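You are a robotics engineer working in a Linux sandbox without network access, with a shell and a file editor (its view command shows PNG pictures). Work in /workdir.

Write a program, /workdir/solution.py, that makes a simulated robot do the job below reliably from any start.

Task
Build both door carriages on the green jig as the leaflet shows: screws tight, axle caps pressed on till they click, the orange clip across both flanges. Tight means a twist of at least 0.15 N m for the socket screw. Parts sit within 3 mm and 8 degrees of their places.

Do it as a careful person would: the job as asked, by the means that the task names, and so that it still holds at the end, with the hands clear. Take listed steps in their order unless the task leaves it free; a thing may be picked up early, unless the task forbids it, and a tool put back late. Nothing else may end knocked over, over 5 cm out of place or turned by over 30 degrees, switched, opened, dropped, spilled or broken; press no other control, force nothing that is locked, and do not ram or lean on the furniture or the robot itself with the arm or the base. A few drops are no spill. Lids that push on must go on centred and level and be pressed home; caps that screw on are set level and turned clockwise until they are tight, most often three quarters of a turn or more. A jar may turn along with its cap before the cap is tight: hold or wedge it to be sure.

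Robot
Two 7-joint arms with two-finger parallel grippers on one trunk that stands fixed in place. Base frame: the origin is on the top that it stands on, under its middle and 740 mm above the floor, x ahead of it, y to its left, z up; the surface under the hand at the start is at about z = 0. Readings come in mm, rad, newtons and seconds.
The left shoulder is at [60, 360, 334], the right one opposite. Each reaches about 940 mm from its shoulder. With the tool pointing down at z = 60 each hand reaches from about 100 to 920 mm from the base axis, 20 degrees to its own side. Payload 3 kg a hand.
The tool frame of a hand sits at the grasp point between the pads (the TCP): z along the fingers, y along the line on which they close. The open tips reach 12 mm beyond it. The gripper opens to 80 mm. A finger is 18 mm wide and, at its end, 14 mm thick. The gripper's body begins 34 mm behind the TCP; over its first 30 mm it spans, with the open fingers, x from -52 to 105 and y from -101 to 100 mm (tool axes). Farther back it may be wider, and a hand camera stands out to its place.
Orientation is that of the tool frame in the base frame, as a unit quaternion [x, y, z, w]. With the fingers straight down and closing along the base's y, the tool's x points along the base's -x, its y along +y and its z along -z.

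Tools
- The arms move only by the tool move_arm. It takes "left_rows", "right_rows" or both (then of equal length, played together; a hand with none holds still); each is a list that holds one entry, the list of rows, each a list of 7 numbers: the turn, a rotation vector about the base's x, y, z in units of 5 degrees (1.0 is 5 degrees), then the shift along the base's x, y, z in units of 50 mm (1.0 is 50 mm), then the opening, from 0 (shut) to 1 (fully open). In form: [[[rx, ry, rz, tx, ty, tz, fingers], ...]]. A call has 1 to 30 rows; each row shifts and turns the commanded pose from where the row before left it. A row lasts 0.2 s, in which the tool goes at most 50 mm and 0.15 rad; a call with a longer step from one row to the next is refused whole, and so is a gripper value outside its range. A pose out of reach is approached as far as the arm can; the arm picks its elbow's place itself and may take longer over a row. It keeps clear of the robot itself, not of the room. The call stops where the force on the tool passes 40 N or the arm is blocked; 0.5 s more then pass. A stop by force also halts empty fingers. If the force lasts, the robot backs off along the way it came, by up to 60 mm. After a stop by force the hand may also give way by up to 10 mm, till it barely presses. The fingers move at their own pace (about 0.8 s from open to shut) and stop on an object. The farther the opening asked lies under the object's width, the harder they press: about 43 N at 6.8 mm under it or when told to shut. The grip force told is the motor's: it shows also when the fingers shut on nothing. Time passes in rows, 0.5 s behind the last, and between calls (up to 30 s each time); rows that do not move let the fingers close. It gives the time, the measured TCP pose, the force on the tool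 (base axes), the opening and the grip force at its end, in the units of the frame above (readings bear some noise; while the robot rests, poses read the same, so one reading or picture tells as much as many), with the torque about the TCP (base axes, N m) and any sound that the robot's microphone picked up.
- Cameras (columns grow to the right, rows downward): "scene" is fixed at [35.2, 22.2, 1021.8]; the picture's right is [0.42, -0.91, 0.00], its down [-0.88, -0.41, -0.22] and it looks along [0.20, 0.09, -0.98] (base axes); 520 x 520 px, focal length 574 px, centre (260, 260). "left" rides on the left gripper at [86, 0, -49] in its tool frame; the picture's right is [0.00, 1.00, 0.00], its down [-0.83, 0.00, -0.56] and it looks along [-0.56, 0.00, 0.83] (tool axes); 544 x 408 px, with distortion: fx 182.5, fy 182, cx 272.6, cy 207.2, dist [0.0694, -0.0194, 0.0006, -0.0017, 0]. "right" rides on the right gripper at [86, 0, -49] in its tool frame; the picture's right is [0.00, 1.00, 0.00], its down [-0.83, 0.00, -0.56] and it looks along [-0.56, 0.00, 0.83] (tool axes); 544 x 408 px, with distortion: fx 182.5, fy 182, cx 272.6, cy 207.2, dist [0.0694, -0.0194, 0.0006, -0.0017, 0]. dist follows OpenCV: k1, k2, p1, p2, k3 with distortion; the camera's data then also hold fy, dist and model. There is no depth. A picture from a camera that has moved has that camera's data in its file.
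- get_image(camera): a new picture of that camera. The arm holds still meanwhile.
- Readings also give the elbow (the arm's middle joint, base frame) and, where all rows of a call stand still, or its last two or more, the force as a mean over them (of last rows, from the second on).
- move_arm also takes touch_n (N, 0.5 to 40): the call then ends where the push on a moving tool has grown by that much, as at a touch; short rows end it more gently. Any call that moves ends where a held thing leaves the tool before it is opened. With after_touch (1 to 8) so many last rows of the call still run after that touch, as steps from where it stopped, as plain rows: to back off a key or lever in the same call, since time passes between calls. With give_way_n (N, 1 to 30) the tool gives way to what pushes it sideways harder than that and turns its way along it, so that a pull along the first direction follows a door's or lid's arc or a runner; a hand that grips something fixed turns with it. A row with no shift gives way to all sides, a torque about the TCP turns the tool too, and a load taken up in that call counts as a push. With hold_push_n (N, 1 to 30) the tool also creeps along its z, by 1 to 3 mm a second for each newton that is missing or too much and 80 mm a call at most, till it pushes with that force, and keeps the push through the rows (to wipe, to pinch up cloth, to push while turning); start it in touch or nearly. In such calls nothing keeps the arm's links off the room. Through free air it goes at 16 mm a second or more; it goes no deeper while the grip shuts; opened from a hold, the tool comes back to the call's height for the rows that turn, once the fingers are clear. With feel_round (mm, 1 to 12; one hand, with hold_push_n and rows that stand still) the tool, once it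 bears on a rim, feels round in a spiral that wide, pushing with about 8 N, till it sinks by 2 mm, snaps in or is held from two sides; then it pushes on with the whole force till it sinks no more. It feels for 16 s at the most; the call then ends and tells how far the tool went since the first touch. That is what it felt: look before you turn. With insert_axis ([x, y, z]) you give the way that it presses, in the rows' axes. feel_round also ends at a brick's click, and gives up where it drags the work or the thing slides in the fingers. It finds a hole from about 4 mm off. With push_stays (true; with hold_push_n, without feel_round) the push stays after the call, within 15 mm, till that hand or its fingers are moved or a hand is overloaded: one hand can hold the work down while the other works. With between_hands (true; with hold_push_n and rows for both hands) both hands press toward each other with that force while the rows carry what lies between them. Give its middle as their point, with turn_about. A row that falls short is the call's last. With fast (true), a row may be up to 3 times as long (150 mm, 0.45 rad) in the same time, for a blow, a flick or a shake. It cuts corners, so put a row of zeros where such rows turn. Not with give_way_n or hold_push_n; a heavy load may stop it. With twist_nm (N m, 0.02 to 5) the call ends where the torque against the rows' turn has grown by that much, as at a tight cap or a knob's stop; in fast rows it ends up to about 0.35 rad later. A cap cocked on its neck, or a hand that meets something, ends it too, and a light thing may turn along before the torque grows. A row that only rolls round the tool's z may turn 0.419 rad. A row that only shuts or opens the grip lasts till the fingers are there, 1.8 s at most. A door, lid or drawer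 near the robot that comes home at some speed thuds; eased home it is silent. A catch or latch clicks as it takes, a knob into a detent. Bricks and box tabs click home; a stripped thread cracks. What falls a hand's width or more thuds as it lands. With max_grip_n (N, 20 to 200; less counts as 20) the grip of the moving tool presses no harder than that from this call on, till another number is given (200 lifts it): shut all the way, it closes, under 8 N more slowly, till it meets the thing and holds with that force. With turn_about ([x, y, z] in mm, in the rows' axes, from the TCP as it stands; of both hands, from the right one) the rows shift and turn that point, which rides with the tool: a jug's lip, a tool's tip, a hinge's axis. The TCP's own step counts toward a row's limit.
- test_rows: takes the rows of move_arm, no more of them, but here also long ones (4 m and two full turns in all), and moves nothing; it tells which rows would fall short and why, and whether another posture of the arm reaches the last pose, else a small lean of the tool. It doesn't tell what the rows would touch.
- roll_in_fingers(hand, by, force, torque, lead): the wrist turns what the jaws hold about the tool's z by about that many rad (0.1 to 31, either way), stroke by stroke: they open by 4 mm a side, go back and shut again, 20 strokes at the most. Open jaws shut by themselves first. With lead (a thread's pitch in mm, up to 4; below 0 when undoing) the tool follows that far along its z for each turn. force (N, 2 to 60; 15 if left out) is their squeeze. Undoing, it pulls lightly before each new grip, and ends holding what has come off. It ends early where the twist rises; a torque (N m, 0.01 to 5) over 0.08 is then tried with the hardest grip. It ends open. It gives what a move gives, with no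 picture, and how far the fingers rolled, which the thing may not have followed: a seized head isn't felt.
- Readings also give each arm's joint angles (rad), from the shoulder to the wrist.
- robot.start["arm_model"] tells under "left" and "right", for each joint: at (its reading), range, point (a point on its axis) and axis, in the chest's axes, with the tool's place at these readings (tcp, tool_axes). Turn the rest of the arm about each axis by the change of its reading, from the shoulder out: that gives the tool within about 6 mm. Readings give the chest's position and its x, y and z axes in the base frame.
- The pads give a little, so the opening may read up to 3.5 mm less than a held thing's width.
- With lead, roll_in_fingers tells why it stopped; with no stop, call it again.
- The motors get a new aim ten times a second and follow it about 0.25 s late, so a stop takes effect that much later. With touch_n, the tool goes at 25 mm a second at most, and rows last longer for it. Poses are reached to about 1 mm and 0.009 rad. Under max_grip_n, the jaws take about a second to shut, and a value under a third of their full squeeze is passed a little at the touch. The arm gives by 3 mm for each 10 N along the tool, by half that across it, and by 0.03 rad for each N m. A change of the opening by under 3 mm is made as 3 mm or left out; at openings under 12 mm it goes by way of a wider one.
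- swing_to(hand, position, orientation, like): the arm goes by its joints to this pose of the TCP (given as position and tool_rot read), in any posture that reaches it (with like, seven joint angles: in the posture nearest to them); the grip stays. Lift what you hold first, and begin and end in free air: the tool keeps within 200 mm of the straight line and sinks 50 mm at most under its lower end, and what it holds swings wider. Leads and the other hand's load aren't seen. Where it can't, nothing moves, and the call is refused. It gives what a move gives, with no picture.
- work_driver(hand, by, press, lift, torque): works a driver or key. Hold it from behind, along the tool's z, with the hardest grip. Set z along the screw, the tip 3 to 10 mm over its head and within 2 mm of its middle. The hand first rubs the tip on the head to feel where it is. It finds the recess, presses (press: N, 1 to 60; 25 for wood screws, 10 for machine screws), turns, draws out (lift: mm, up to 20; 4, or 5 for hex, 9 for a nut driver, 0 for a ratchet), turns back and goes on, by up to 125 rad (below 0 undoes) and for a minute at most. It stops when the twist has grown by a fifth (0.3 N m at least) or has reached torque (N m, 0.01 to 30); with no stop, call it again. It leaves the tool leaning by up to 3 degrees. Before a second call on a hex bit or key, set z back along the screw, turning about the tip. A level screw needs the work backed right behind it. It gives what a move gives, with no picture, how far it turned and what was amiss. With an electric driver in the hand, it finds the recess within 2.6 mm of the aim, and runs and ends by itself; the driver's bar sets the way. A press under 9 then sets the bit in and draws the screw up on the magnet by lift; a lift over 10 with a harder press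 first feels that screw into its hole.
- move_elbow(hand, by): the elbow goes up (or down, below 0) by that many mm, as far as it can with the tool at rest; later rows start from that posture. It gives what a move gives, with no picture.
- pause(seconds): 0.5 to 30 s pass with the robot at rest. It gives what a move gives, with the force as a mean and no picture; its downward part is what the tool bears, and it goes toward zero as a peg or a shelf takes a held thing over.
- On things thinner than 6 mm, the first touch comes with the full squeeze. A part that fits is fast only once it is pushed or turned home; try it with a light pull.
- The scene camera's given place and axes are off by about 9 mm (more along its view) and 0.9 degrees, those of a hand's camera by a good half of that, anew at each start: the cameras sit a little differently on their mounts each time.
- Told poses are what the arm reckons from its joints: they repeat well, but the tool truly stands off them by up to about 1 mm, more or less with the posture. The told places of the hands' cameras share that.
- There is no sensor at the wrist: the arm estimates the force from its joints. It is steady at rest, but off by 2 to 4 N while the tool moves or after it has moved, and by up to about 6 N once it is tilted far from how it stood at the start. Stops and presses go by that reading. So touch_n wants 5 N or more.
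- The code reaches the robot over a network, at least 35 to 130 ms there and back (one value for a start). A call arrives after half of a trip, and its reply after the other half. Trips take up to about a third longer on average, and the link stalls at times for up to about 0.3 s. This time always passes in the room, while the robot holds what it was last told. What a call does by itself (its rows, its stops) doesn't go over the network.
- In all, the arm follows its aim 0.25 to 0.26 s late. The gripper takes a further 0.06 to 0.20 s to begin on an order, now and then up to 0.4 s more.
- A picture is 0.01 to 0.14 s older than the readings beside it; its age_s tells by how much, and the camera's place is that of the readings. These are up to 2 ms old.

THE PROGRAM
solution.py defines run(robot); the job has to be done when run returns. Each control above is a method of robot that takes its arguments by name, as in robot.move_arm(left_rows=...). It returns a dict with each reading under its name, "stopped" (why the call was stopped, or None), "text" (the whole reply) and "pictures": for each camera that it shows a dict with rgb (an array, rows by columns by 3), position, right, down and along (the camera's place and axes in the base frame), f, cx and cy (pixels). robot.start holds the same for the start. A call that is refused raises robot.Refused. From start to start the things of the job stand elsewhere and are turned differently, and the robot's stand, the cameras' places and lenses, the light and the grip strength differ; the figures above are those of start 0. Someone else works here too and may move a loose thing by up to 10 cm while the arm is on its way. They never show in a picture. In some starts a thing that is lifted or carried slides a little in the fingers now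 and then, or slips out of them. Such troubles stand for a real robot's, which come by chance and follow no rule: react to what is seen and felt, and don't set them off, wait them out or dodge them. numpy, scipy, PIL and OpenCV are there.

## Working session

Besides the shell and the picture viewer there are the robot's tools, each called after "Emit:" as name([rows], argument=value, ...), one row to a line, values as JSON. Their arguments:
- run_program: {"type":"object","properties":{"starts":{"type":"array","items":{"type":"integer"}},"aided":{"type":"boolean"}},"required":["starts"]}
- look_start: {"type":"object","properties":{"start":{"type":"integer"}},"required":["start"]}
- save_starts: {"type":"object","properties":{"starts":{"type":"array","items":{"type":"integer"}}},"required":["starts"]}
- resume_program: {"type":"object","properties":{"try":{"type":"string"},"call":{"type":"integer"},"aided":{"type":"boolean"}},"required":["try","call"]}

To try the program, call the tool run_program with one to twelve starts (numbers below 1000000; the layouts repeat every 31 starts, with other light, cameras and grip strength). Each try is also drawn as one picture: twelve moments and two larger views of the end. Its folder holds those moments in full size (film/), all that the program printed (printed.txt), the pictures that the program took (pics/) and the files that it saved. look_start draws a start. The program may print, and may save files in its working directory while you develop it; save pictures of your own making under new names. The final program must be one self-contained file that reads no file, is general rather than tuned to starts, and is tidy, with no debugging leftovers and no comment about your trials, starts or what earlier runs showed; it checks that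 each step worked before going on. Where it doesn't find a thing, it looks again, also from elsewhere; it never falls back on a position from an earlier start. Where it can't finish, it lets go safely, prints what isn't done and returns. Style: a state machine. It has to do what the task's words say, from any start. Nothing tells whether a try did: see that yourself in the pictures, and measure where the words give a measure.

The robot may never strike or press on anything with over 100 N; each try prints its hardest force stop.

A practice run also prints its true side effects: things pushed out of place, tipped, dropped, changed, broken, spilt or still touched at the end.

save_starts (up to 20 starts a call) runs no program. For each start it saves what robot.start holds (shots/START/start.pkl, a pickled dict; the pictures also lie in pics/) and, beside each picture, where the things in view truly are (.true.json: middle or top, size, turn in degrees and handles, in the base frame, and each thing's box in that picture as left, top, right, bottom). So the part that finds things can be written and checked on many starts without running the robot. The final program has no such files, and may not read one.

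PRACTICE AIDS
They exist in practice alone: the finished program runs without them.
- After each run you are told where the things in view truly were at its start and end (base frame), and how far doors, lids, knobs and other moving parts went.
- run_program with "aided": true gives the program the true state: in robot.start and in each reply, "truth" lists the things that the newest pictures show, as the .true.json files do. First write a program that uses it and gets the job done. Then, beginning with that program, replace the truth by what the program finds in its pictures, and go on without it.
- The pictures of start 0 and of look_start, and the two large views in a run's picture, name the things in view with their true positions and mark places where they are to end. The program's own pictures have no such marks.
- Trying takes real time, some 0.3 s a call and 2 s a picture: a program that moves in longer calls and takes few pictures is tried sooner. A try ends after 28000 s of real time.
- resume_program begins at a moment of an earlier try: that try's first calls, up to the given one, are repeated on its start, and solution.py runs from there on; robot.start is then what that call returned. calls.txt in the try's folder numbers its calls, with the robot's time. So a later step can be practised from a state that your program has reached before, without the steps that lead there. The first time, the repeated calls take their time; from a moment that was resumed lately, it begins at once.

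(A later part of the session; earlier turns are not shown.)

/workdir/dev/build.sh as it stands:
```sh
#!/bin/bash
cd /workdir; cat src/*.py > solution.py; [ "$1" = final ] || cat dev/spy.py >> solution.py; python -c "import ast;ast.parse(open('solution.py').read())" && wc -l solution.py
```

```bash
cd /workdir; cat src/10_head.py src/20_shapes.py src/25_things.py src/55_room.py
```

```text
"""Builds two sliding-door carriages on the green jig with a two-armed robot.

A state machine surveys the table with the hand cameras and then works through the leaflet: brackets,
blocks, screws, wheels, caps, clip.  Each part is looked at, picked, measured in the fingers, fitted by
touch and checked.  Lengths are in mm, forces in N, and poses are 4 x 4 matrices in the base frame.
"""
import itertools
from collections import Counter
from contextlib import contextmanager, suppress
from dataclasses import dataclass
from enum import Enum, auto
from functools import cached_property

import cv2
import numpy as np
from scipy.ndimage import binary_fill_holes, maximum_filter1d
from scipy.optimize import least_squares
from scipy.spatial.transform import Rotation

cv2.setNumThreads(1)

UP = np.array([0.0, 0.0, 1.0])
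LEVEL = np.eye(4)


class Trouble(Exception):
    """A step did not go as planned; the state machine looks again and retries."""


# ---------------------------------------------------------------------------------------------- frames

def frame(x=0.0, y=0.0, z=0.0, yaw=0.0, pitch=0.0, roll=0.0):
    """Pose from a position and angles in degrees about z, then the new y, then the new x."""
    a, b, c = np.radians([yaw, pitch, roll])
    ca, sa, cb, sb, cc, sc = np.cos(a), np.sin(a), np.cos(b), np.sin(b), np.cos(c), np.sin(c)
    return np.array([[ca * cb, ca * sb * sc - sa * cc, ca * sb * cc + sa * sc, x],
                     [sa * cb, sa * sb * sc + ca * cc, sa * sb * cc - ca * sc, y],
                     [-sb, cb * sc, cb * cc, z],
                     [0.0, 0.0, 0.0, 1.0]])


def tool_frame(x, y, z, yaw=0.0, tilt=0.0):
    """Tool pose with the fingers down; the camera looks toward yaw, and a positive tilt raises it."""
    return frame(x, y, z, yaw, 180.0 + tilt)


def rigid(position, rotation):
    pose = np.eye(4)
    pose[:3, :3], pose[:3, 3] = rotation, position
    return pose


def inverse(pose):
    return rigid(-pose[:3, :3].T @ pose[:3, 3], pose[:3, :3].T)


def carry(pose, points):
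    """Points given in the frame (or the stack of frames) pose, in the frame that pose is given in."""
    return np.asarray(points, float) @ np.swapaxes(pose[..., :3, :3], -1, -2) + (
        pose[:3, 3] if pose.ndim == 2 else pose[:, None, :3, 3])


def shifted(pose, by):
    moved = pose.copy()
    moved[..., :3, 3] += by
    return moved


def turn_between(start, goal):
    """Rotation vector, in base axes, that takes the one orientation to the other."""
    return Rotation.from_matrix(goal[..., :3, :3] @ np.swapaxes(start[..., :3, :3], -1, -2)).as_rotvec()


def gap(a, b):
    """Distance in mm and angle in degrees between two poses."""
    return norm(a[:3, 3] - b[:3, 3]), np.degrees(norm(turn_between(a, b)))


def between(start, goal, step, turn):
    """Poses on the straight way to goal, at most step mm and turn rad apart."""
    shift, spin = goal[:3, 3] - start[:3, 3], turn_between(start, goal)
    count = max(1, int(np.ceil(max(norm(shift) / step, norm(spin) / turn))))
    return [rigid(start[:3, 3] + shift * s, Rotation.from_rotvec(spin * s).as_matrix() @ start[:3, :3])
            for s in np.arange(1, count + 1) / count]


def heading(pose):
    return np.degrees(np.arctan2(pose[1, 0], pose[0, 0]))


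def norm(vectors):
    return np.linalg.norm(vectors, axis=-1)


def unit(vectors):
    return vectors / np.maximum(norm(vectors), 1e-9)[..., None]


# ---------------------------------------------------------------------------------------------- shapes

class Box:
    """A box along the axes of its part."""

    def __init__(self, low, high):
        self.low, self.high = np.array(low, float), np.array(high, float)
        points, tangents = [], []
        for axis in range(3):
            count = int(np.clip((self.high - self.low)[axis] / 3, 2, 16))
            others = [(axis + 1) % 3, (axis + 2) % 3]
            for corner in itertools.product(*np.c_[self.low, self.high][others]):
                edge = np.empty((count, 3))
                edge[:, axis] = np.linspace(self.low[axis], self.high[axis], 2 * count + 1)[1::2]
                edge[:, others] = corner
                points.append(edge)
                tangents.append(np.tile(np.eye(3)[axis], (count, 1)))
        self.outline = np.vstack(points), np.vstack(tangents)
        self.corners = np.array(list(itertools.product(*np.c_[self.low, self.high])))

    def edges(self, eye):
        """Points on the edges, and the edges' directions there."""
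        return self.outline

    def distance(self, points):
        beyond = np.abs(points - (self.low + self.high) / 2) - (self.high - self.low) / 2
        return norm(np.maximum(beyond, 0)) + np.minimum(beyond.max(-1), 0)

    def hides(self, points, eye):
        """Which of the points the shape hides from the eye."""
        rays = eye - points + 1e-9
        first, second = (self.low + 0.05 - points) / rays, (self.high - 0.05 - points) / rays
        enter, leave = np.minimum(first, second).max(1), np.maximum(first, second).min(1)
        return (enter < leave) & (leave > 0) & (enter < 1)


class Cylinder:
    """A cylinder along the z axis of its part."""

    def __init__(self, x, y, radius, bottom, top):
        self.centre, self.radius, self.bottom, self.top = np.array([x, y], float), radius, bottom, top
        angles = np.linspace(0, 2 * np.pi, 4 * int(np.clip(radius * 0.8, 3, 8)), endpoint=False)
        self.spokes = np.c_[np.cos(angles), np.sin(angles)]
        self.corners = np.vstack([self.rim(bottom)[0], self.rim(top)[0]])

    def rim(self, height):
        level = np.zeros(len(self.spokes))
        return (np.c_[self.centre + self.radius * self.spokes, level + height],
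                np.c_[-self.spokes[:, 1], self.spokes[:, 0], level])

    def edges(self, eye):
        toward = eye[:2] - self.centre
        spread = np.arccos(min(self.radius / max(norm(toward), 1e-6), 1))
        heights = np.linspace(self.bottom, self.top, 2 * int(np.clip((self.top - self.bottom) / 2, 1, 8)) + 1)[1::2]
        pieces = [self.rim(self.bottom), self.rim(self.top)]
        for angle in np.arctan2(toward[1], toward[0]) + np.array([spread, -spread]):
            foot = self.centre + self.radius * np.array([np.cos(angle), np.sin(angle)])
            pieces.append((np.c_[np.tile(foot, (len(heights), 1)), heights], np.tile(UP, (len(heights), 1))))
        return tuple(np.vstack(column) for column in zip(*pieces))

    def distance(self, points):
        across = norm(points[..., :2] - self.centre) - self.radius
        along = np.abs(points[..., 2] - (self.bottom + self.top) / 2) - (self.top - self.bottom) / 2
        return np.hypot(np.maximum(across, 0), np.maximum(along, 0)) + np.minimum(np.maximum(across, along), 0)

    def hides(self, points, eye):
        rays, offsets = eye - points + 1e-9, points[:, :2] - self.centre
        a, b = (rays[:, :2] ** 2).sum(1), (offsets * rays[:, :2]).sum(1)
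        square = b * b - a * ((offsets ** 2).sum(1) - (self.radius - 0.05) ** 2)
        root = np.sqrt(np.maximum(square, 0))
        first = (self.bottom + 0.05 - points[:, 2]) / rays[:, 2]
        second = (self.top - 0.05 - points[:, 2]) / rays[:, 2]
        enter = np.maximum((-b - root) / a, np.minimum(first, second))
        leave = np.minimum((-b + root) / a, np.maximum(first, second))
        return (square > 0) & (enter < leave) & (leave > 0) & (enter < 1)


class Kind:
    """What a thing is made of: solids, and rings (x, y, radius, height) that show on its faces."""

    def __init__(self, name, solids, rings=(), colour=None, period=360, margin=0.0, rest=LEVEL, hollow=None):
        self.name, self.solids, self.colour, self.margin = name, solids, colour, margin
        self.rest = rest                        # how it usually lies on a level top
        self.hollow = hollow                    # points in an opening of its underside, and points on the rim around it
        self.period = period                    # the turn about its z after which it looks the same; 0 if round
        self.rings = [Cylinder(x, y, radius, z, z).rim(z) for x, y, radius, z in rings]
        self.corners = np.vstack([solid.corners for solid in solids])
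        self.middle = (self.corners.min(0) + self.corners.max(0)) / 2
        self.radius, self.size = norm(self.corners - self.middle).max(), np.ptp(self.corners, axis=0)
        self.skin = np.vstack([solid.edges(self.middle + 1000)[0] for solid in solids])
        self.core = max(solids, key=lambda solid: np.ptp(solid.corners, axis=0).prod()).corners.mean(0)

    def distance(self, points):
        return np.min([solid.distance(points) for solid in self.solids], 0) - self.margin


@dataclass(eq=False)
class Thing:
    kind: Kind
    pose: np.ndarray
    doubt: float = 0.0                          # how far off the pose may be, in mm
    checked: bool = True                        # whether it is known how it lies
    astray: np.ndarray = None                   # its pose over the top under it, unless it lies in its usual way

    @property
    def lie(self):
        return self.kind.rest if self.astray is None else self.astray

    @property
    def ground(self):
        """The frame of the top under it."""
        return self.pose @ inverse(self.lie)

    @property
    def middle(self):
        return carry(self.pose, self.kind.middle)

    @property
    def skin(self):
        return carry(self.pose, self.kind.skin)

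    def distance(self, points):
        return self.kind.distance(carry(inverse(self.pose), points))

    def hides(self, points, eye):
        """Which of the points it hides from the eye."""
        local = carry(inverse(self.pose), np.vstack([points, eye]))
        return np.any([solid.hides(local[:-1], local[-1]) for solid in self.kind.solids], 0)

# ---------------------------------------------------------------------------------------------- things

BOTH = (-1, 1)
BRACKET = Kind('bracket', [Box((-56, -29.5, 0), (56, 33.5, 4)), Box((-56, -33.5, 0), (56, -29.5, 26)),
                           Cylinder(0, 15.5, 2.2, 4, 10)]
               + [Cylinder(37 * side, 15.5, 7, 4, 6) for side in BOTH]
               + [Cylinder(37 * side, 15.5, 4, 6, 25.3) for side in BOTH]
               + [Box((12.5 * side - 1, -18.5, 4), (12.5 * side + 1, -6.5, 8)) for side in BOTH],
               [(-40, -14.5, 3.3, 4), (40, -14.5, 3.3, 4), (0, -6.5, 4, 4)], 'grey')
BLOCK = Kind('block', [Box((-10.7, -25.1, 0.3), (10.7, 17.7, 13.7)), Box((-10.7, 17.7, 0.3), (10.7, 25.1, 21.7))],
             [(0, -13.5, 4.5, 14), (0, 8.5, 3, 14)], 'blue')
SCREW = Kind('screw', [Cylinder(0, 0, 3.5, 0, 18), Cylinder(0, 0, 6.4, 18, 26)], [], 'black', 0,
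             rest=frame(z=2.9, pitch=79))
WHEEL = Kind('wheel', [Cylinder(0, 0, 16.8, 0, 2.6), Cylinder(0, 0, 13, 2.6, 10), Cylinder(0, 0, 16.8, 10, 11.6)],
             [(0, 0, 8.5, 11.6), (0, 0, 3.9, 11.6)], 'grey', 0)
CAP = Kind('cap', [Cylinder(0, 0, 7.8, 0, 10.2)], [(0, 0, 6.6, 11.7)], 'red', 0,
           hollow=[Cylinder(0, 0, radius, 0, 0).rim(0)[0] for radius in (1.5, 6)])
CLIP = Kind('clip', [Box((-44.8, -6.8, 0), (44.8, 6.8, 17.7))], [], 'orange', 180,
            hollow=[[(x, y * side, 0) for x in range(-36, 37, 8) for side in BOTH] for y in (0.7, 4.8)])
PARTS = (BRACKET, BLOCK, CLIP, WHEEL, CAP, SCREW)

JIG = Kind('jig', [Box((-149.7, -52.2, 0), (149.7, 52.2, 17.6))]
           + [Cylinder(x, -13.5, 2.4, 17.6, 26.8) for x in (-115, -35, 35, 115)], [], 'green', 180)
TABS = Kind('jig tabs', [Box((150, -12, 0), (174, 12, 5)), Box((-174, -12, 0), (-150, 12, 5))])
KEY = Kind('key', [Box((-10.2, -35, 81.6), (10.2, 35, 100.6))], [], 'red', 180, margin=4)
HOLDER = Kind('key holder', [Box((-125, -35, 0), (25, 35, 32)), Cylinder(0, 0, 3, 32, 82)], [], 'wood', margin=1)
LEAFLET = Kind('leaflet', [Box((0, -210, 0), (4, 210, 297))], [], 'paper', margin=6)
LEAN = frame(pitch=27)
STAND = Kind('leaflet stand', [Box((5, -205, 0), (193, 205, 6)), Box((50, -190, 0), (150, 190, 100))], margin=3)
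WALL = Kind('back wall', [Box((195, -900, 0), (240, 900, 230))], margin=10)

POST = Kind('post', [Cylinder(0, 0, 50, 0, 90), Box((-125, -26, 88), (82, 26, 118))], margin=3)
MAST = Kind('mast', [Cylinder(0, 0, 25, 0, 950)], margin=14)
FOOT = Kind('arm base', [Cylinder(0, 0, 74, 0, 120), Box((-155, -96, 0), (-5, 96, 90)), Cylinder(0, 0, 60, 0, 300)],
            margin=22)

# ------------------------------------------------------------------------------------------------ room

FAR = 30.0                      # clearances are worked out up to this distance
UNSEEN = Kind('unseen things', [Box((-100, -900, 0), (900, 900, 108))])
UNSEEN_LEAFLET = Kind('unseen leaflet', [Box((0, -700, -300), (400, 700, 310))])


class Room:
    """What is known of the things around the robot, and how much room they leave to an arm."""

    def __init__(self):
        self.arms, self.working = [], None
        self.body = [Thing(POST, frame()), Thing(MAST, frame(-12, 0, 103, pitch=-10.5))]
        self.fixtures = [Thing(UNSEEN, frame()), Thing(UNSEEN_LEAFLET, frame(470) @ LEAN)]
        self.jig = None
        self.loose = []                         # parts that lie about
        self.fitted = []                        # parts that are in their places on the jig
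        self.traces = []                        # spots near which a part went missing
        self.mirages = []                       # what was taken for a part and turned out to be none

    @property
    def things(self):
        return self.fixtures + self.loose + self.fitted + ([self.jig] if self.jig else [])

    @property
    def obstacles(self):
        return self.things + self.body + [arm.foot for arm in self.arms]

    def learn_fixtures(self, views):
        """Finds the jig, the leaflet and the key in its holder; tells whether they were all there."""
        jig, key = find_fixture(JIG, views), find_fixture(KEY, views)
        leaflet = find_leaflet(views)
        if jig is None or leaflet is None:
            return False
        for camera in {view.camera for view in views}:
            own = [view for view in views if view.camera is camera]
            camera.shift = camera.shift + (jig.pose - fit_edges(jig, own, ON_TOP, rough=(3,))[0])[:3, 3] * [1, 1, 0]
        for view in views:
            view.remount()
        if jig.pose[0, 1] < 0:
            jig.pose = jig.pose @ frame(yaw=180)            # the side for the flanges is marked toward the robot
        self.jig, upright = jig, leaflet.pose @ inverse(LEAN)
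        self.fixtures = [leaflet, Thing(STAND, upright), Thing(WALL, frame(upright[0, 3])), Thing(TABS, jig.pose)]
        if key is None:
            return False
        near = sorted(views, key=lambda view: norm(view.eye - key.middle))[:6]
        fits = [fit_edges(Thing(HOLDER, key.pose @ frame(yaw=yaw)), near, ON_TOP / 2, [key], fine=(5, 3, 2, 1.5))
                for yaw in (0, 180)]
        self.fixtures += [key, Thing(HOLDER, max(fits, key=lambda fit: fit[1])[0])]
        return True

    def ground(self, view, pixel):
        """Height of the top that a thing seen at this pixel lies on."""
        for thing in self.things:
            if thing.kind in (JIG, BRACKET, BLOCK, CLIP, WHEEL, HOLDER) and thing not in self.fitted:
                base = thing.kind.solids[-1 if thing.kind is WHEEL else 0]
                top = carry(thing.pose, base.corners)[:, 2].max()
                spot = view.land(pixel, top + 5)[0] - 5 * UP
                if base.distance(carry(inverse(thing.pose), spot)) < 1.5:
                    return top
        return 0.0

    def usable(self, view, parts):
        """Mask of the pixels that show neither the robot nor the fixtures nor these parts."""
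        hidden = cover(view, self.fixtures + self.body + parts + [arm.foot for arm in self.arms], 2)
        for ball in view.others:
            points = ball[:3] + ball[3] * ROUND
            if view.depth(points).min() > 10:
                view.paint(hidden, points)
        return view.open & (1 - hidden)

    def observe(self, view):
        """Brings the list of loose parts up to date with a picture; gives the parts that it shows."""
        strays = [thing for thing in self.loose if thing.astray is not None]
        usable, shown = self.usable(view, self.fitted + strays), []
        for kind in PARTS:
            known = [thing for thing in self.loose if thing.kind is kind and thing not in strays]
            solid = [thing for thing in self.things if thing.kind is not kind]
            ground = self.ground if kind is SCREW else self.table_or_jig
            sightings = [seen for seen in spot_things(view, kind, usable, ground, solid)
                         if seen.sound and not (kind is SCREW and beyond_table(view, seen.thing))]
            for seen in sorted(sightings, key=lambda seen: -seen.score):
                same = min(known, key=lambda thing: norm(thing.middle - seen.thing.middle), default=None)
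                apart = np.inf if same is None else norm(same.middle - seen.thing.middle)
                if apart > max(0.7 * kind.radius, 24 * (kind is SCREW)) + 3:
                    self.suspect(seen.thing)
                    shown.append(seen.thing)
                    continue
                if seen.thing.doubt < 1.2 * same.doubt or apart > 2 + 2 * seen.thing.doubt:
                    alike = [seen.thing.pose @ frame(yaw=yaw) for yaw in range(0, 360, kind.period or 360)]
                    same.pose, same.doubt = min(alike, key=lambda pose: gap(pose, same.pose)[1]), seen.thing.doubt
                known.remove(same)
                shown.append(same)
            for thing in known:
                if self.is_gone(thing, view, usable):
                    self.loose.remove(thing)
                    self.traces.append(thing.middle)
            if kind is BRACKET:
                usable &= 1 - cover(view, [thing for thing in shown if thing.kind is kind]) * (view.colour('black') < 0.2)
        return shown

    def suspect(self, thing):
        """Notes something that may be a part, for a closer look."""
        known = any(other.kind is thing.kind and norm(other.middle - thing.middle) < 20 for other in self.mirages)
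        if not known and thing.middle[0] > -20:
            thing.checked = False
            self.loose.append(thing)

    def find_clue(self, view, kind):
        """Notes the largest patch of a kind's colour that no known thing accounts for."""
        _, colour, usable = self.sight(view, kind)
        count = len(self.loose)
        patches = blobs(cv2.morphologyEx(np.uint8(colour > 0.5) & usable, cv2.MORPH_OPEN, np.ones((3, 3))))
        for pixels in sorted(patches, key=len, reverse=True):
            spot = blob_spot(view, kind, pixels, self.table_or_jig, 0.22)
            if spot is not None and len(self.loose) == count:
                thing = Thing(kind, shifted(kind.rest, spot - carry(kind.rest, kind.middle)), np.inf)
                if not beyond_table(view, thing):
                    self.suspect(thing)

    def sight(self, view, kind):
        """The view, its fit to the colour of a kind, and the pixels in which a lost part of that kind would show."""
        colour, parts = view.colour(kind.colour), self.loose + self.fitted
        alike = [part for part in parts if part.kind is kind or (kind, part.kind) == (BRACKET, WHEEL)]
        usable = self.usable(view, alike)
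        if kind is WHEEL:                       # it is a little yellower than the steel, where there is no glare
            usable &= view.smooth.min(2) < 235
            steel = cover(view, [part for part in parts if part.kind is BRACKET]) & usable & (colour > 0.5)
            if steel.sum() > 200:
                warmth = view.hues.sum(0)
                colour = colour * ramp(warmth - np.median(warmth[steel > 0]), 0.03, 0.075)
        solid = binary_fill_holes(cv2.morphologyEx(np.uint8(colour > 0.5), cv2.MORPH_OPEN, np.ones((3, 3))))
        return view, np.maximum(colour, solid & (colour <= 0.5)), usable

    def refit(self, thing, view, play, rough=(), axes=np.eye(3)):
        """The thing's pose in a close view, and how well the view bears out its edges and its colour."""
        held = [Thing(arm.load.kind, view.tool @ arm.load.pose) for arm in self.arms if arm.load]
        blockers = [other for other in self.things + held if other is not thing and gap(other.pose, thing.pose)[0] > 0.01]
        pose, support = fit_edges(thing, [view], play, blockers, axes, rough)
        thing = Thing(thing.kind, pose)
        return Sighting(thing, *rate(view, thing, view.open), support, filling(view, thing, blockers))

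    def is_taken(self, thing):
        """Whether something else is known to fill the place where this thing seems to be."""
        return any((other.distance(thing.skin) + other.kind.margin < -2).mean() > 0.35 for other in self.things)

    def table_or_jig(self, view, pixel):
        top = self.jig.kind.solids[0]
        on_jig = top.distance(carry(inverse(self.jig.pose), view.land(pixel, top.high[2] + 6)[0] - 6 * UP)) < 0.1
        return top.high[2] if on_jig else 0.0

    def is_gone(self, thing, view, usable):
        """Whether the view looks well at the thing's place and does not show it there."""
        if norm(thing.middle - view.eye) > 330 or not view.shows(thing.middle[None])[0]:
            return False
        others = [other for other in self.loose if other is not thing and other.hides(thing.middle[None], view.eye)[0]]
        outline, shown = rate(view, thing, usable)
        return not others and shown > 0.7 and outline < (0.4 if norm(thing.middle - view.eye) < 200 else 0.1)

    def harm(self, points, kind):
        """A cost for carrying a part over each point: it is hard to get back from among things, most of all the work."""
        below = points * [1, 1, 0]
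        things = np.min([thing.distance(below + 4 * UP) for thing in self.things], 0)
        work = np.min([thing.distance(below + 24 * UP) for thing in self.fitted], 0, initial=FAR)
        return 3 * (things < kind.radius + 8) + 8 * (work < 10)

    @staticmethod
    def hand_balls(opening, load):
        """Fingers, carried part and gripper in the tool frame, swollen by the room that each of them needs."""
        finger = FINGER + [0, opening / 2, 0]
        small = [finger, finger * [1, -1, 1]] + ([] if load is None else [load.skin[::len(load.kind.skin) // 70 + 1]])
        small = np.vstack(small)
        return np.c_[small, np.full(len(small), 1.0)], PALM + [0, 0, 0, 3]

    def clearance(self, arm, joints, opening, load=None, skip=(), slack=0.0):
        """For each posture, the room left around the arm in mm; below 0 it is too close to something.

        An arm that is not the one at work is judged as if the other arm had been parked for it.
        The margin that it keeps from its own links and from the arms' feet is less by the slack.
        """
        poses, limbs = arm.chain.limbs(joints)
        small, palm = self.hand_balls(opening, load)
        hand = np.vstack([small, palm])
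        centres = np.concatenate([carry(poses, hand[:, :3]), limbs[:, :, :3]], 1)
        radii = np.r_[hand[:, 3], limbs[0, :, 3] + 5]
        big = slice(len(small), None)
        room = np.full(centres.shape[:2], FAR)
        room[:, big] = np.minimum(centres[:, big, 2] - radii[big], FAR)
        room[:, :len(small)][centres[:, :len(small), 2] < -0.5] = -FAR
        for thing in self.obstacles:
            if thing in skip:
                continue
            reach = thing.kind.radius + thing.kind.margin + radii + FAR
            near = ((centres - thing.middle) ** 2).sum(-1) < reach ** 2
            if thing is arm.foot:
                near[:, len(hand):len(hand) + 16] = False
            if near.any():
                left = thing.distance(centres[near]) - np.broadcast_to(radii, near.shape)[near]
                if thing.kind is FOOT:
                    left += slack - 8 * (thing is not arm.foot)
                room[near] = np.minimum(room[near], left)
        least = room.min(1)
        palms = slice(len(small), len(hand))
        apart = norm(centres[:, palms, None] - limbs[:, None, :9, :3]) - radii[palms, None] - limbs[0, :9, 3]
        least = np.minimum(least, apart.min((1, 2)) - 16 + slack)
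        for other in self.arms:
            if other is not arm:
                balls = other.balls(other.parking if other is self.working else other.joints)
                balls = balls[norm(balls[:, None, :3] - centres[:, -30::2].reshape(-1, 3)).min(1) < 330]
                if len(balls):
                    apart = norm(centres[:, big, None] - balls[:, :3]) - radii[big, None] - balls[:, 3]
                    least = np.minimum(least, apart.min((1, 2)) - 15)
        return least


def beyond_table(view, thing):
    """Whether what looks like a thing on the table has the grey floor around it."""
    around = thing.middle + (thing.kind.radius + 10) * ROUND[ROUND[:, 2] == 0]
    floor = view.sample(np.maximum(view.colour('grey'), view.colour('black')), around)[view.shows(around)]
    return thing.middle[2] < 10 and floor.sum() > 0.55 * len(floor)


def find_fixture(kind, views):
    """The one thing of its kind that stands on the table, fitted to all views."""
    sightings = [seen for view in views for seen in spot_things(view, kind, view.open, lambda *_: 0.0)]
    best = sorted(sightings, key=lambda seen: -seen.score * seen.shown)[:3]
    fits = [fit_edges(seen.thing, views, ON_TOP, rough=(6, 3)) for seen in best if seen.outline > 0.6]
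    return Thing(kind, max(fits, key=lambda fit: fit[1])[0]) if fits else None


def find_leaflet(views):
    """The leaflet, from where its paper ends at the bottom and at the sides."""
    across, up = np.linspace(-190, 190, 16), np.linspace(30, 130, 4)
    inside = carry(LEAN, [(0, y, 14) for y in across] + [(0, 196 * side, z) for z in up for side in BOTH])
    outside = np.vstack([[(-14, y, 0) for y in across], carry(LEAN, [(0, 224 * side, z) for z in up for side in BOTH])])
    places = np.array([(x, y, 0) for x in range(440, 660, 8) for y in range(-340, 400, 12)], float)
    votes = np.zeros(len(places))
    for view in views:
        if view.eye[0] > 250 and view.pose[0, 2] > 0.1:
            image = (2 * view.colour('paper') - 1) * view.open
            for points, sign in ((inside, 1), (outside, -1)):
                votes += sign * view.sample(image, (places[:, None] + points).reshape(-1, 3)).reshape(len(places), -1).sum(1)
    if votes.max() < 40:
        return None
    start = Thing(LEAFLET, frame(*places[votes.argmax()]) @ LEAN)
    near = [view for view in views if norm(view.eye - start.pose[:3, 3]) < 480]
    return Thing(LEAFLET, fit_edges(start, near, ON_TOP * 2, rough=(14, 8, 4), fine=())[0])
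```

```bash
cd /workdir; cat src/60_arm.py; cat tmp/t27.py tmp/t28.py dev/why.py dev/rec.py
```

```text
# ---------------------------------------------------------------------------------------------- motion

STILL = (0.0,) * 6
LANES = np.arange(-6, 7) * 22.0                 # how far a carried part may pass beside the straight way
LEVELS = (20, 32, 44, 54, 62, 75, 95, 120, 150)             # how high it may pass over the table


class Blocked(Trouble):
    """The arm did not get where it was sent."""


class Bumped(Blocked):
    """The arm was stopped by something in its way."""


class Dropped(Trouble):
    """The part left the fingers."""


def cheapest_lanes(costs):
    """For each stage the lane of the cheapest way through a grid of costs, from the middle lane back to it."""
    count = costs.shape[1]
    change = np.abs(np.arange(count)[:, None] - np.arange(count))
    lengths = np.where(change <= 1, np.hypot(change, 1), 1e9)
    totals, choices = np.where(np.arange(count) == count // 2, 0, np.inf), []
    for before, after in zip(costs, costs[1:]):
        options = totals + lengths * (before + after[:, None])
        totals, choices = options.min(1), [options.argmin(1), *choices]
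    lanes = [count // 2]
    for choice in choices:
        lanes.insert(0, choice[lanes[0]])
    return lanes


class Link:
    """Calls the robot and keeps its latest readings."""

    def __init__(self, robot):
        self.robot, self.readings = robot, robot.start
        self.clicks = 0                         # how many have been heard so far

    def call(self, control, **arguments):
        try:
            reply = getattr(self.robot, control)(**arguments)
        except self.robot.Refused as refusal:
            raise Blocked(f'{control} was refused: {refusal}') from None
        heard = reply['text'].partition('heard:')[2]
        self.clicks += 'snap' in heard or 'click' in heard
        if control in ('move_arm', 'swing_to'):
            self.readings = reply
        return reply


class Arm:
    """Moves one arm: straight short moves, and travel along planned ways."""

    def __init__(self, link, room, side):
        start = link.robot.start
        self.link, self.room, self.side = link, room, side
        self.sign = 1 if side == 'right' else -1
        self.chain = Chain(start['arm_model'][side], np.array(start['chest position']), self.sign)
        self.foot = Thing(FOOT, frame(*self.chain.shoulder[:2]))
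        self.camera = Camera()
        self.order = float(np.clip(self.opening, 0, 80))       # the opening that the fingers are told to keep
        self.load = None                                       # the carried part, in the tool frame
        self.berth = tool_frame(*self.chain.shoulder[:2] + [185, -295 * self.sign], 270, -58 * self.sign)
        self.parking = self.chain.solve(self.berth[None])[0][0]
        room.arms.append(self)

    def reading(self, name):
        return np.array(self.link.readings[f'{self.side}_{name}'], float)

    @property
    def told(self):
        return rigid(self.reading('position'), Rotation.from_quat(self.reading('tool_rot')).as_matrix())

    @property
    def pose(self):
        return shifted(self.told @ self.camera.fingers, self.camera.lag + self.camera.shift)

    def as_told(self, pose):
        return shifted(pose, -self.camera.lag - self.camera.shift) @ inverse(self.camera.fingers)

    @property
    def joints(self):
        return self.reading('joint angles')

    @property
    def opening(self):
        return float(self.reading('opening'))

    def look(self):
        picture = self.link.call('get_image', camera=self.side)['pictures'][self.side]
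        others = np.vstack([arm.balls(arm.joints) for arm in self.room.arms if arm is not self])
        return View(self.camera, picture, self.told, self.opening, others)

    def balls(self, joints):
        pose, limbs = self.chain.limbs(joints[None])
        hand = np.array([(0, y, z, 48) for y in (-62, 0, 62) for z in (-30, -90)] + [(80, 0, -60, 35)]
                        + ball_row((0, 0, -140), (0, 0, -240), 55, 3), float)
        return np.vstack([limbs[0], np.c_[carry(pose[0], hand[:, :3]), hand[:, 3]]])

    def clearance(self, joints, opening=None, skip=()):
        return self.room.clearance(self, joints, self.opening if opening is None else opening, self.load, skip)

    def rows(self, steps):
        """The argument that gives this hand a row for each step (turn in rad, shift in mm)."""
        rows = [[*np.degrees(step[:3]) / 5, *step[3:] / 50, self.order / 80] for step in np.array(steps, float)]
        return {f'{self.side}_rows': [np.array(rows).tolist()]}

    def steps(self, poses):
        stops = np.array([self.told, *map(self.as_told, poses)])
        return np.c_[turn_between(stops[:-1], stops[1:]), np.diff(stops[:, :3, 3], axis=0)]

    def play(self, steps, **options):
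        """One call that makes the steps; gives the reason if it stopped."""
        reply = self.link.call('move_arm', **self.rows(steps), **options)
        self.check_load()
        return reply['stopped']

    def send(self, poses, rests=0, **options):
        """One call that leads the tool from where it is through the poses."""
        return self.play([*self.steps(poses), *[STILL] * rests], **options)

    def reach(self, *poses):
        """The robot's own verdict on the poses: 2 if it can go straight through them, 1 if it can get to the last."""
        verdict = self.link.call('test_rows', **self.rows(self.steps(poses)))['text']
        return ('fall short' not in verdict) + ('no clear posture' not in verdict)

    def check_load(self):
        if self.load and self.opening < 1.5:
            self.load = None
            self.room.traces.append(self.pose[:3, 3] * [1, 1, 0])
            raise Dropped('the part left the fingers')

    def move(self, poses, rests=0):
        """Follows the poses through free air."""
        for first in range(0, len(poses), 28):
            batch = poses[first:first + 28]
            stopped = self.send(batch, rests if first + 28 >= len(poses) else 0)
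            if not stopped and 4 < gap(self.pose, batch[-1])[0] < 12:
                stopped = self.send(between(self.pose, batch[-1], 12, 0.12), 1)
            distance, angle = gap(self.pose, batch[-1])
            if stopped:
                raise Bumped(stopped)
            if distance > 4 or angle > 3:
                raise Blocked(f'the {self.side} arm fell short')

    def line(self, goal, step=20.0, rests=0):
        self.move(between(self.pose, goal, step, 0.12), rests)

    def withdraw(self, by, step=14.0):
        """Draws the tool back from the work; if the usual way is barred, along the fingers or straight up."""
        start = self.pose
        for goal in backed_off(start, by), start @ frame(z=-by), shifted(start, by * UP):
            with suppress(Blocked):
                return self.line(goal, step, rests=1)
        raise Blocked(f'the {self.side} hand could not draw back')

    def settle(self, goal, step=20.0):
        """A straight move that is repeated until the tool stands well over the goal."""
        for _ in range(3):
            self.line(goal, step, rests=1)
            if norm((self.pose - goal)[:2, 3]) < 0.45:
                return

    def feel(self, goal, force=7.0, step=4.0):
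        """Goes toward the goal until something pushes back with that force, and leaves no push on it."""
        poses, way = between(self.pose, goal, step, 0.1), unit((goal - self.pose)[:3, 3])
        if not any(self.send(poses[first:first + 30], touch_n=force) for first in range(0, len(poses), 30)):
            lag = (goal - self.pose)[:3, 3] @ way
            if 1.5 < lag < 15:
                self.play([(0, 0, 0, *-lag * way)])

    def feel_round(self, reach, force):
        """Presses the part down on a rim and circles until it sinks in."""
        self.play([STILL] * 3, hold_push_n=force, feel_round=reach, insert_axis=[0, 0, -1])

    def roll(self, degrees, **options):
        """Turns the tool about its own z, which is clockwise from above; tells whether it was stopped."""
        count = int(abs(degrees) // 20) + 1
        return bool(self.play([[*self.told[:3, 2] * np.radians(degrees) / count, 0, 0, 0]] * count, **options))

    def grip(self, opening):
        self.order = float(np.clip(opening, 0, 80))
        if opening > 0:
            self.load = None
        self.play([STILL])

    def swing(self, pose, posture):
        """Goes to a near pose by the joints, which puts the elbow right; close to things it rises for that."""
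        room = self.clearance(np.linspace(self.joints, posture, 9))
        rise = 30 * UP * (pose[2, 3] < 50 or room.min() < min(room[0], room[-1], 8) - 3)
        if rise.any():
            self.line(shifted(self.pose, rise))
        told = self.as_told(shifted(pose, rise))
        reply = self.link.call('swing_to', hand=self.side, position=told[:3, 3].tolist(), like=posture.tolist(),
                               orientation=Rotation.from_matrix(told[:3, :3]).as_quat().tolist())
        self.check_load()
        if reply['stopped']:
            raise Bumped(reply['stopped'])
        if rise.any():
            self.line(pose)

    def stretch(self, start, end, step):
        """Postures between two others, near enough together to be rows of one call."""
        poses = self.chain.forward(np.linspace(start, end, 13))[0]
        most = max(norm(np.diff(poses[:, :3, 3], axis=0)).max() / step,
                   norm(turn_between(poses[:-1], poses[1:])).max() / 0.125, np.abs(end - start).max() / 12 / 0.2)
        return np.linspace(start, end, max(1, int(np.ceil(12 * most))) + 1)[1:]

    def detours(self, start, end):
        """Lists of postures to pass on the way, the plainest first."""
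        yield []
        ends = np.array([start, end])
        poses = self.chain.forward(ends)[0]
        outward = unit((poses[:, :3, 3] - self.chain.shoulder) * [1, 1, 0])
        for height, out in ((25, 0), (60, 15), (110, 30), (110, -60), (190, 40), (190, -90)):
            raised, fine = self.chain.solve(shifted(poses, height * UP + out * outward), ends)
            if fine.any():
                yield list(raised[fine])
        random = np.random.default_rng(0)
        for count in range(150):
            vias = ends + random.normal(size=(2, 7)) * [0.35, 0.3, 0, 0.3, 0.3, 0.35, 0.6] - [0, 0.25, 0, 0, 0, 0, 0]
            vias = np.clip(vias, self.chain.low + 0.2, self.chain.high - [0.2, 0.2, 0.2, 0.06, 0.2, 0.2, 0.2])
            yield [vias.mean(0)] if count % 3 == 0 else list(vias)

    def lattice(self, goal, end):
        """Tool poses, by stage and lane, that would rest the carried part on the table on its way to the goal."""
        start, middle = self.pose, self.load.middle
        sweep = self.chain.forward(np.linspace(self.joints, end, 12))[0]
        yaw = np.diff(np.unwrap(np.arctan2(sweep[:, 1, 1], sweep[:, 0, 1]))).sum()
        lean = turn_between(start, frame(yaw=-np.degrees(yaw)) @ goal)
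        way = (carry(goal, middle) - carry(start, middle)) * [1, 1, 0]
        shares = np.linspace(0, 1, int(max(norm(way) / 22, abs(yaw) / 0.24, norm(lean) / 0.12)) + 3)[:, None]
        turns = (Rotation.from_rotvec(shares * yaw * UP) * Rotation.from_rotvec(shares * lean)).as_matrix() @ start[:3, :3]
        places = carry(start, middle) + shares * way - turns @ middle
        places[:, 2] = -(turns[:, 2] @ self.load.skin.T).min(1)
        poses = np.array([[rigid(place + lane * np.cross(UP, unit(way)), turn) for lane in LANES]
                          for place, turn in zip(places, turns)])
        return poses, np.repeat((self.joints + shares * (end - self.joints))[:, None], len(LANES), 1)

    def low_way(self, goal, end, opening):
        """Postures that carry a part level, low and mostly over bare table, where a slip does least harm; or None."""
        poses, seeds = self.lattice(goal, end)
        middles = carry(poses.reshape(-1, 4, 4), self.load.middle[None]).reshape(*poses.shape[:2], 3)
        harm = self.room.harm(middles, self.load.kind)
        costs, heights, pending = np.full(harm.shape, np.inf), np.zeros(harm.shape), np.ones(harm.shape, bool)
        for level in LEVELS:
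            if pending.any():
                postures, fine = self.chain.solve(shifted(poses[pending], level * UP), seeds[pending], seeds[pending, 2])
                room = np.where(fine, self.clearance(postures, opening), -FAR)
                cost = 1 + (level / 40) ** 2 + harm[pending] + np.maximum(11 - room, 0) ** 2
                cost += 40 * np.maximum(postures[:, 3] - self.chain.high[3] + 0.15, 0)
                heights[pending] = np.where(cost < costs[pending], level, heights[pending])
                costs[pending] = np.minimum(cost, costs[pending])
                pending[pending] = room < 11
        lanes = cheapest_lanes(costs)
        stops, heights, seeds = (grid[np.arange(len(lanes)), lanes] for grid in (poses, heights, seeds))
        heights[[0, -1]] = np.maximum(heights[[0, -1]], [self.pose[2, 3], goal[2, 3]] - stops[[0, -1], 2, 3])
        heights = maximum_filter1d(heights, 3)
        stops = [self.pose, *shifted(stops, heights[:, None] * UP), goal]
        legs = [between(a, b, 32, 0.125) for a, b in zip(stops, stops[1:])]
        seeds = np.repeat(np.vstack([seeds, end]), [len(leg) for leg in legs], 0)
        path, fine = self.chain.solve(np.concatenate(legs), seeds, seeds[:, 2])
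        room = self.clearance(path, opening)
        smooth = np.abs(np.diff(np.vstack([self.joints, path]), axis=0)).max() < 0.4
        return path if fine.all() and smooth and room.min() >= min(room[0] - 1, room[-1] - 1, 4) else None

    def route(self, end, opening, step):
        """Postures that lead to the end posture and keep well clear of the room."""
        start, best = self.joints, (-np.inf, None)
        ends = self.clearance(np.array([start, end]), opening)
        for count, vias in enumerate(self.detours(start, end)):
            stops = [start, *vias, end]
            path = np.vstack([self.stretch(a, b, step) for a, b in zip(stops, stops[1:])])
            dense = np.vstack([path, (path + np.vstack([start, path[:-1]])) / 2])
            away = norm((dense[:, None] - [start, end]) * [1, 1, 0.5, 1, 0.4, 0.6, 0.3])
            wanted = np.minimum(12, (np.minimum(ends, 12) - 1 + 30 * away).min(1))
            spare = (self.clearance(dense, opening) - wanted).min()
            if spare >= 0:
                return path
            best = max(best, (spare - 0.01 * len(path), path), key=lambda entry: entry[0])
            if count > 30 and best[0] > -7:
                break
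        if best[0] < -9:
            raise Blocked(f'no clear way for the {self.side} arm')
        return best[1]

    def strays(self, postures, planned):
        """How far the elbow is from its planned place; huge where a joint is at its end."""
        elbows = self.chain.forward(np.vstack([postures, planned]))[1][:, 3]
        inside = ((postures > self.chain.low + 0.01) & (postures < self.chain.high - 0.01)).all(1)
        twisted = np.abs(postures - planned)[:, [2, 4]].max(1) > 1.1
        return np.where(inside & ~twisted, norm(elbows[:len(postures)] - elbows[len(postures):]), np.inf)

    def travel(self, goal, posture=None, opening=None):
        """Goes to the goal by a planned way, putting the elbow back wherever the robot would let it drift."""
        if posture is None:
            (posture,), (fine,) = self.chain.solve(goal[None])
            if not fine:
                raise Blocked(f'out of reach of the {self.side} arm')
        if opening is not None:
            self.order = float(opening)
        width = max(self.opening, self.order)
        path = self.low_way(goal, posture, width) if self.load else None
        if path is None:
            path = self.route(posture, width, 26.0 if self.load else 42.0)
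        poses = self.chain.forward(path)[0]
        poses[-1] = goal
        done = 0
        while done < len(path):
            postures = self.chain.track(self.joints, poses[done:])
            floor = np.minimum(self.clearance(path[done:], width), 5) - 2
            fine = (self.strays(postures, path[done:]) < 110) & (self.clearance(postures, width) >= floor)
            count = len(fine) if fine.all() else int(np.argmin(fine))
            self.move(poses[done:done + count], rests=int(fine.all()))
            done += count
            if done < len(path):
                self.swing(poses[done], path[done])
                done += 1
        if self.strays(self.joints[None], posture[None])[0] > 60:
            self.swing(goal, posture)
        if abs(self.opening - self.order) > 3 and self.order > 0:
            self.grip(self.order)

    def park(self):
        if gap(self.pose, self.berth)[0] > 10:
            self.room.working = None
            self.travel(self.berth)
import sys; sys.path.insert(0,'/workdir/dev')
from rec import *
R=Run('042_start17'); room,arms=R.room(59); P=Planner(room)
th=[t for t in room.loose if t.kind is SCREW][0]; print(th.middle,heading(th.pose),th.astray is None, th.pose[:3,2])
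for o in P.neighbours(th,80): print(o.kind.name,o.middle,round(o.distance(th.skin).min(),1))
t=time.time(); print(len(P.grips(th,PLAIN)),len(P.grips(th,CRAMPED)),len(P.shoves(th)),time.time()-t)
others=P.neighbours(th,150)
for angle in range(0,360,15):
    way=frame(yaw=angle)[:3,0]; print(angle,np.round([min(o.distance(th.skin+way*s).min() for o in others) for s in np.linspace(0,SHOVE,7)],1))
cv2.imwrite('tmp/a.png',np.hstack([crop(R.view(i),th.middle,[th],half=110,size=480)[...,::-1] for i in (59,60)]))
"""synthetic: parts put against things in recorded rooms; how often is there no way?"""
import sys; sys.path.insert(0,'/workdir/dev')
from rec import *
from multiprocessing import Pool
def job(a):
    name,seed=a; R=Run(name); i=[k for k,r in enumerate(R.rec) if r['state']!='SURVEY'][0]
    g=np.random.default_rng(seed); out=[]
    for n in range(int(sys.argv[1])):
        room,arms=R.room(i); P=Planner(room); places=lay_out(room.jig)
        for a in arms: a.reach=lambda *p:2; put(a,a.parking)
        kind=[SCREW,SCREW,CAP,CAP,WHEEL,BLOCK,CLIP,BRACKET][g.integers(8)]
        room.loose.remove(next(t for t in room.loose if t.kind is kind))
        while True:
            th=Thing(kind,frame(g.uniform(60,600),g.uniform(-560,560),0,g.uniform(0,360))@kind.rest)
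            hard=[o for o in room.obstacles if o not in room.loose]
            d=min(o.distance(th.skin).min()+o.kind.margin for o in hard)
            if 0<d<12 and min(o.distance(th.skin).min() for o in room.loose)>1 and th.middle[0]<room.fixtures[0].pose[0,3]+60 and min(th.distance(o.skin).min() for o in room.loose)>1: break
        room.loose.append(th); t=time.time()
        grip,direct=P.fetch([th],next(p for p in places if p.kind is kind))
        how='none' if not grip else 'direct' if direct else 'shove' if grip.shove is not None else 'clear' if grip.thing is not th else 'plain' if grip.manner is PLAIN else 'cramped'
        w=min(hard,key=lambda o:o.distance(th.skin).min())
        out.append((how,kind.name,w.kind.name,name,th.pose,round(d,1),time.time()-t))
    return out
if __name__=='__main__':
    with Pool(4) as p: O=sum(p.map(job,[(f'042_start{k}',k) for k in range(12,21)]),[])
    print(Counter(o[0] for o in O),'max t',max(o[-1] for o in O))
    print(Counter(o[2] for o in O))
    for o in O:
        if o[0]=='none': print(o[1],o[2],o[3][9:],o[4][:2,3].round(),round(heading(o[4])),o[5])
    pickle.dump(O,open('tmp/t28.pkl','wb'))
import numpy as np
from sol import *
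def why(room,arm,q,opening,load=None,skip=()):
    """limiting pairs for one posture"""
    poses,limbs=arm.chain.limbs(q[None]); small,palm=room.hand_balls(opening,load); hand=np.vstack([small,palm])
    c=np.concatenate([carry(poses,hand[:,:3]),limbs[:,:,:3]],1)[0]; r=np.r_[hand[:,3],limbs[0,:,3]+5]
    def nm(i): return 'finger' if i<len(small) else f'palm{hand[i,:3].round().tolist()}' if i<len(hand) else f'limb{i-len(hand)}'
    out=[]
    d=c[len(small):,2]-r[len(small):]; out.append((d.min(),'table',nm(len(small)+d.argmin())))
    for t in room.things+room.body+[o.foot for o in room.arms]:
        if t in skip: continue
        d=t.distance(c)-r
        if t is arm.foot: d[len(hand):len(hand)+16]=99
        out.append((d.min(),t.kind.name,nm(d.argmin())))
    P=slice(len(small),len(hand)); ap=norm(c[P,None]-limbs[0,None,:9,:3])-r[P,None]-limbs[0,:9,3]; out.append((ap.min()-16,'self',nm(len(small)+np.unravel_index(ap.argmin(),ap.shape)[0])))
    for o in room.arms:
        if o is not arm:
            b=o.balls(o.parking); ap=norm(c[len(small):,None]-b[:,:3])-r[len(small):,None]-b[:,3]; i,j=np.unravel_index(ap.argmin(),ap.shape); out.append((ap.min()-15,f'other{j}',nm(len(small)+i)))
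    return [(round(float(d),1),a,b) for d,a,b in sorted(out)[:2]]
import sys; sys.path.insert(0,'/workdir/dev')
from data import *
S=load(); np.set_printoptions(suppress=True,linewidth=200,precision=1)
from sol import *
KINDS={k.name:k for k in (BRACKET,BLOCK,SCREW,WHEEL,CAP,CLIP,JIG,TABS,KEY,HOLDER,LEAFLET,STAND,WALL)}
NAMES = {'bracket': 'roller bracket', 'block': 'anti-jump block', 'wheel': 'door wheel', 'clip': 'pair clip', 'cap': 'axle cap', 'screw': 'socket screw'}
class Run:
    def __init__(s,name):
        s.d=pickle.load(open(glob.glob(f'/workdir/runs/{name}*/rec.pkl')[0] if '_' not in name else f'/workdir/runs/{name}/rec.pkl','rb')); s.rec=s.d['rec']; s.cams={}
        for side,c in s.d['cams'].items(): s.cams[side]=Camera(); s.cams[side].__dict__.update(c)
        for side,c in s.cams.items():
            if c.told_mount is None:
                sh=c.shift; c.__init__(); c.calibrate([s.view(i) for i,r in enumerate(s.rec) if r['side']==side and r['state']=='SURVEY']); c.shift=sh
    def view(s,i):
        r=s.rec[i]; return View(s.cams[r['side']],dict(r['pic'],rgb=cv2.imdecode(r['png'],1)),r['told'],r['opening'],r['others'])
    def held(s,i,v):
        n,P=s.rec[i]['load']; return Thing(KINDS[n],v.tool@P)
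    def fitted(s,i):
        return [Thing(KINDS[n.split()[0] if ' on ' in n or ' in ' in n else n.split()[-1]],P) for n,P in s.rec[i]['fitted']]
    def true(s,i,th):
        c=[t for t in s.rec[i]['truth'] if t['name']==NAMES[th.kind.name]]
        return min(c,key=lambda t:norm(np.array(t['centre'])-th.middle)) if c else None
    def room(s,i):
        class R: start=dict(s.d['start'])
        link=Link(R); room=Room(); arms=[Arm(link,room,x) for x in ('right','left')]; r=s.rec[i]
        room.fixtures=[Thing(KINDS[n],P) for n,P in s.d['fixtures']]; room.jig=Thing(JIG,r['jig']); room.loose=[Thing(KINDS[k[0]],*k[1:]) for k in r['loose']]; room.fitted=s.fitted(i)
        for a,q in zip(arms,r['joints']):
            a.camera=s.cams[a.side]; put(a,q)
            if a.side==r['side']:
                room.working=a; a.load=r['load'] and Thing(KINDS[r['load'][0]],r['load'][1]); link.readings[a.side+'_opening']=r['opening']
        return room,arms
def put(a,q):
    P=a.chain.forward(q[None])[0][0]; L=a.link.readings; L[a.side+'_joint angles']=q; L[a.side+'_position']=P[:3,3]; L[a.side+'_tool_rot']=Rotation.from_matrix(P[:3,:3]).as_quat()
def crop(v,centre,things=(),half=45,size=360,text='',blockers=()):
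    c=np.round(v.project(np.array(centre,float))); z=size/(2*half)
    im=cv2.warpAffine(v.rgb,np.c_[np.eye(2)*z,size/2-c*z],(size,size),flags=cv2.INTER_CUBIC)
    for t,col in zip(things,[(255,0,255),(0,255,255),(255,255,0),(0,255,0)]*9):
        p,_=visible_edges(v,t,[b for b in list(things)+list(blockers) if b is not t and norm(b.middle-t.middle)>5])
        for q in (v.project(carry(t.pose,p))-c)*z+size/2: cv2.circle(im,tuple(np.round(q*8).astype(int)),10,col,-1,cv2.LINE_AA,3)
    cv2.putText(im,text,(4,14),0,0.45,(255,255,0),1); return im
```

```bash
cd /workdir; cp -r src tmp/src_v5; dev/build.sh; python tmp/t27.py
```

```text
2520 solution.py
[ 395.3 -339.3    5.4] 13.883994679500812 True [1.  0.2 0.2]
jig tabs [ 315.1 -119.8    2.5] 71.1
key holder [ 447.6 -408.2   41. ] -0.0
cap [ 380.6 -298.8    5.1] 29.9
cap [ 422.  -300.1    5.1] 26.0
jig [ 315.  -119.8   13.4] 69.7
0 0 0 0.8954198360443115
0 [ -0.   -4.1  -8.1 -10.8 -11.8  -9.1  -7.8]
15 [-0.  -1.8 -3.6 -5.4 -5.8 -4.5 -3. ]
30 [-0.   0.6  1.2  1.8  2.4  4.7  5.9]
45 [-0.   2.9  5.9  3.2 -1.5 -2.3 -4.7]
60 [-0.   5.1  7.8 -1.3 -4.3 -4.6 -2.2]
75 [-0.   6.9  8.6  1.1 -2.7 -4.3  3.1]
90 [-0.   8.2 11.6  5.  -3.6 -4.6  0.8]
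105 [-0.   9.  12.5  4.8 -3.4 -2.8  1.9]
120 [-0.   9.1 11.6  2.4 -4.4 -4.3 -3.2]
135 [-0.   8.6 13.   5.5 -2.3 -2.4  2.3]
150 [-0.   7.6 15.2  9.8  6.5  8.3 13.5]
165 [-0.   6.  12.  16.3 16.1 19.  24.3]
180 [-0.   4.   8.1 12.1 16.5 23.1 31. ]
195 [-0.   1.7  3.5  5.3  9.2 17.  25.6]
210 [-0.  -0.6 -1.2 -1.8  4.5 13.1 22. ]
225 [-0.  -3.  -5.9 -5.2  1.   9.6 18.3]
240 [-0.  -5.1 -9.8 -7.9 -3.3  4.3 11.9]
255 [ -0.   -6.9 -12.5 -12.7  -8.9  -3.6   2.5]
270 [ -0.   -8.3 -13.7 -15.1 -14.8 -12.1  -8.9]
285 [ -0.   -8.9 -13.9 -15.1 -15.1 -15.1 -15.1]
300 [ -0.   -8.9 -13.9 -15.1 -15.1 -15.1 -15.1]
315 [ -0.   -8.7 -13.9 -15.1 -15.1 -15.1 -15.1]
330 [ -0.   -7.7 -12.6 -15.1 -15.1 -15.1 -13.6]
345 [ -0.   -6.1 -10.8 -13.9 -14.  -13.6  -9.1]
```

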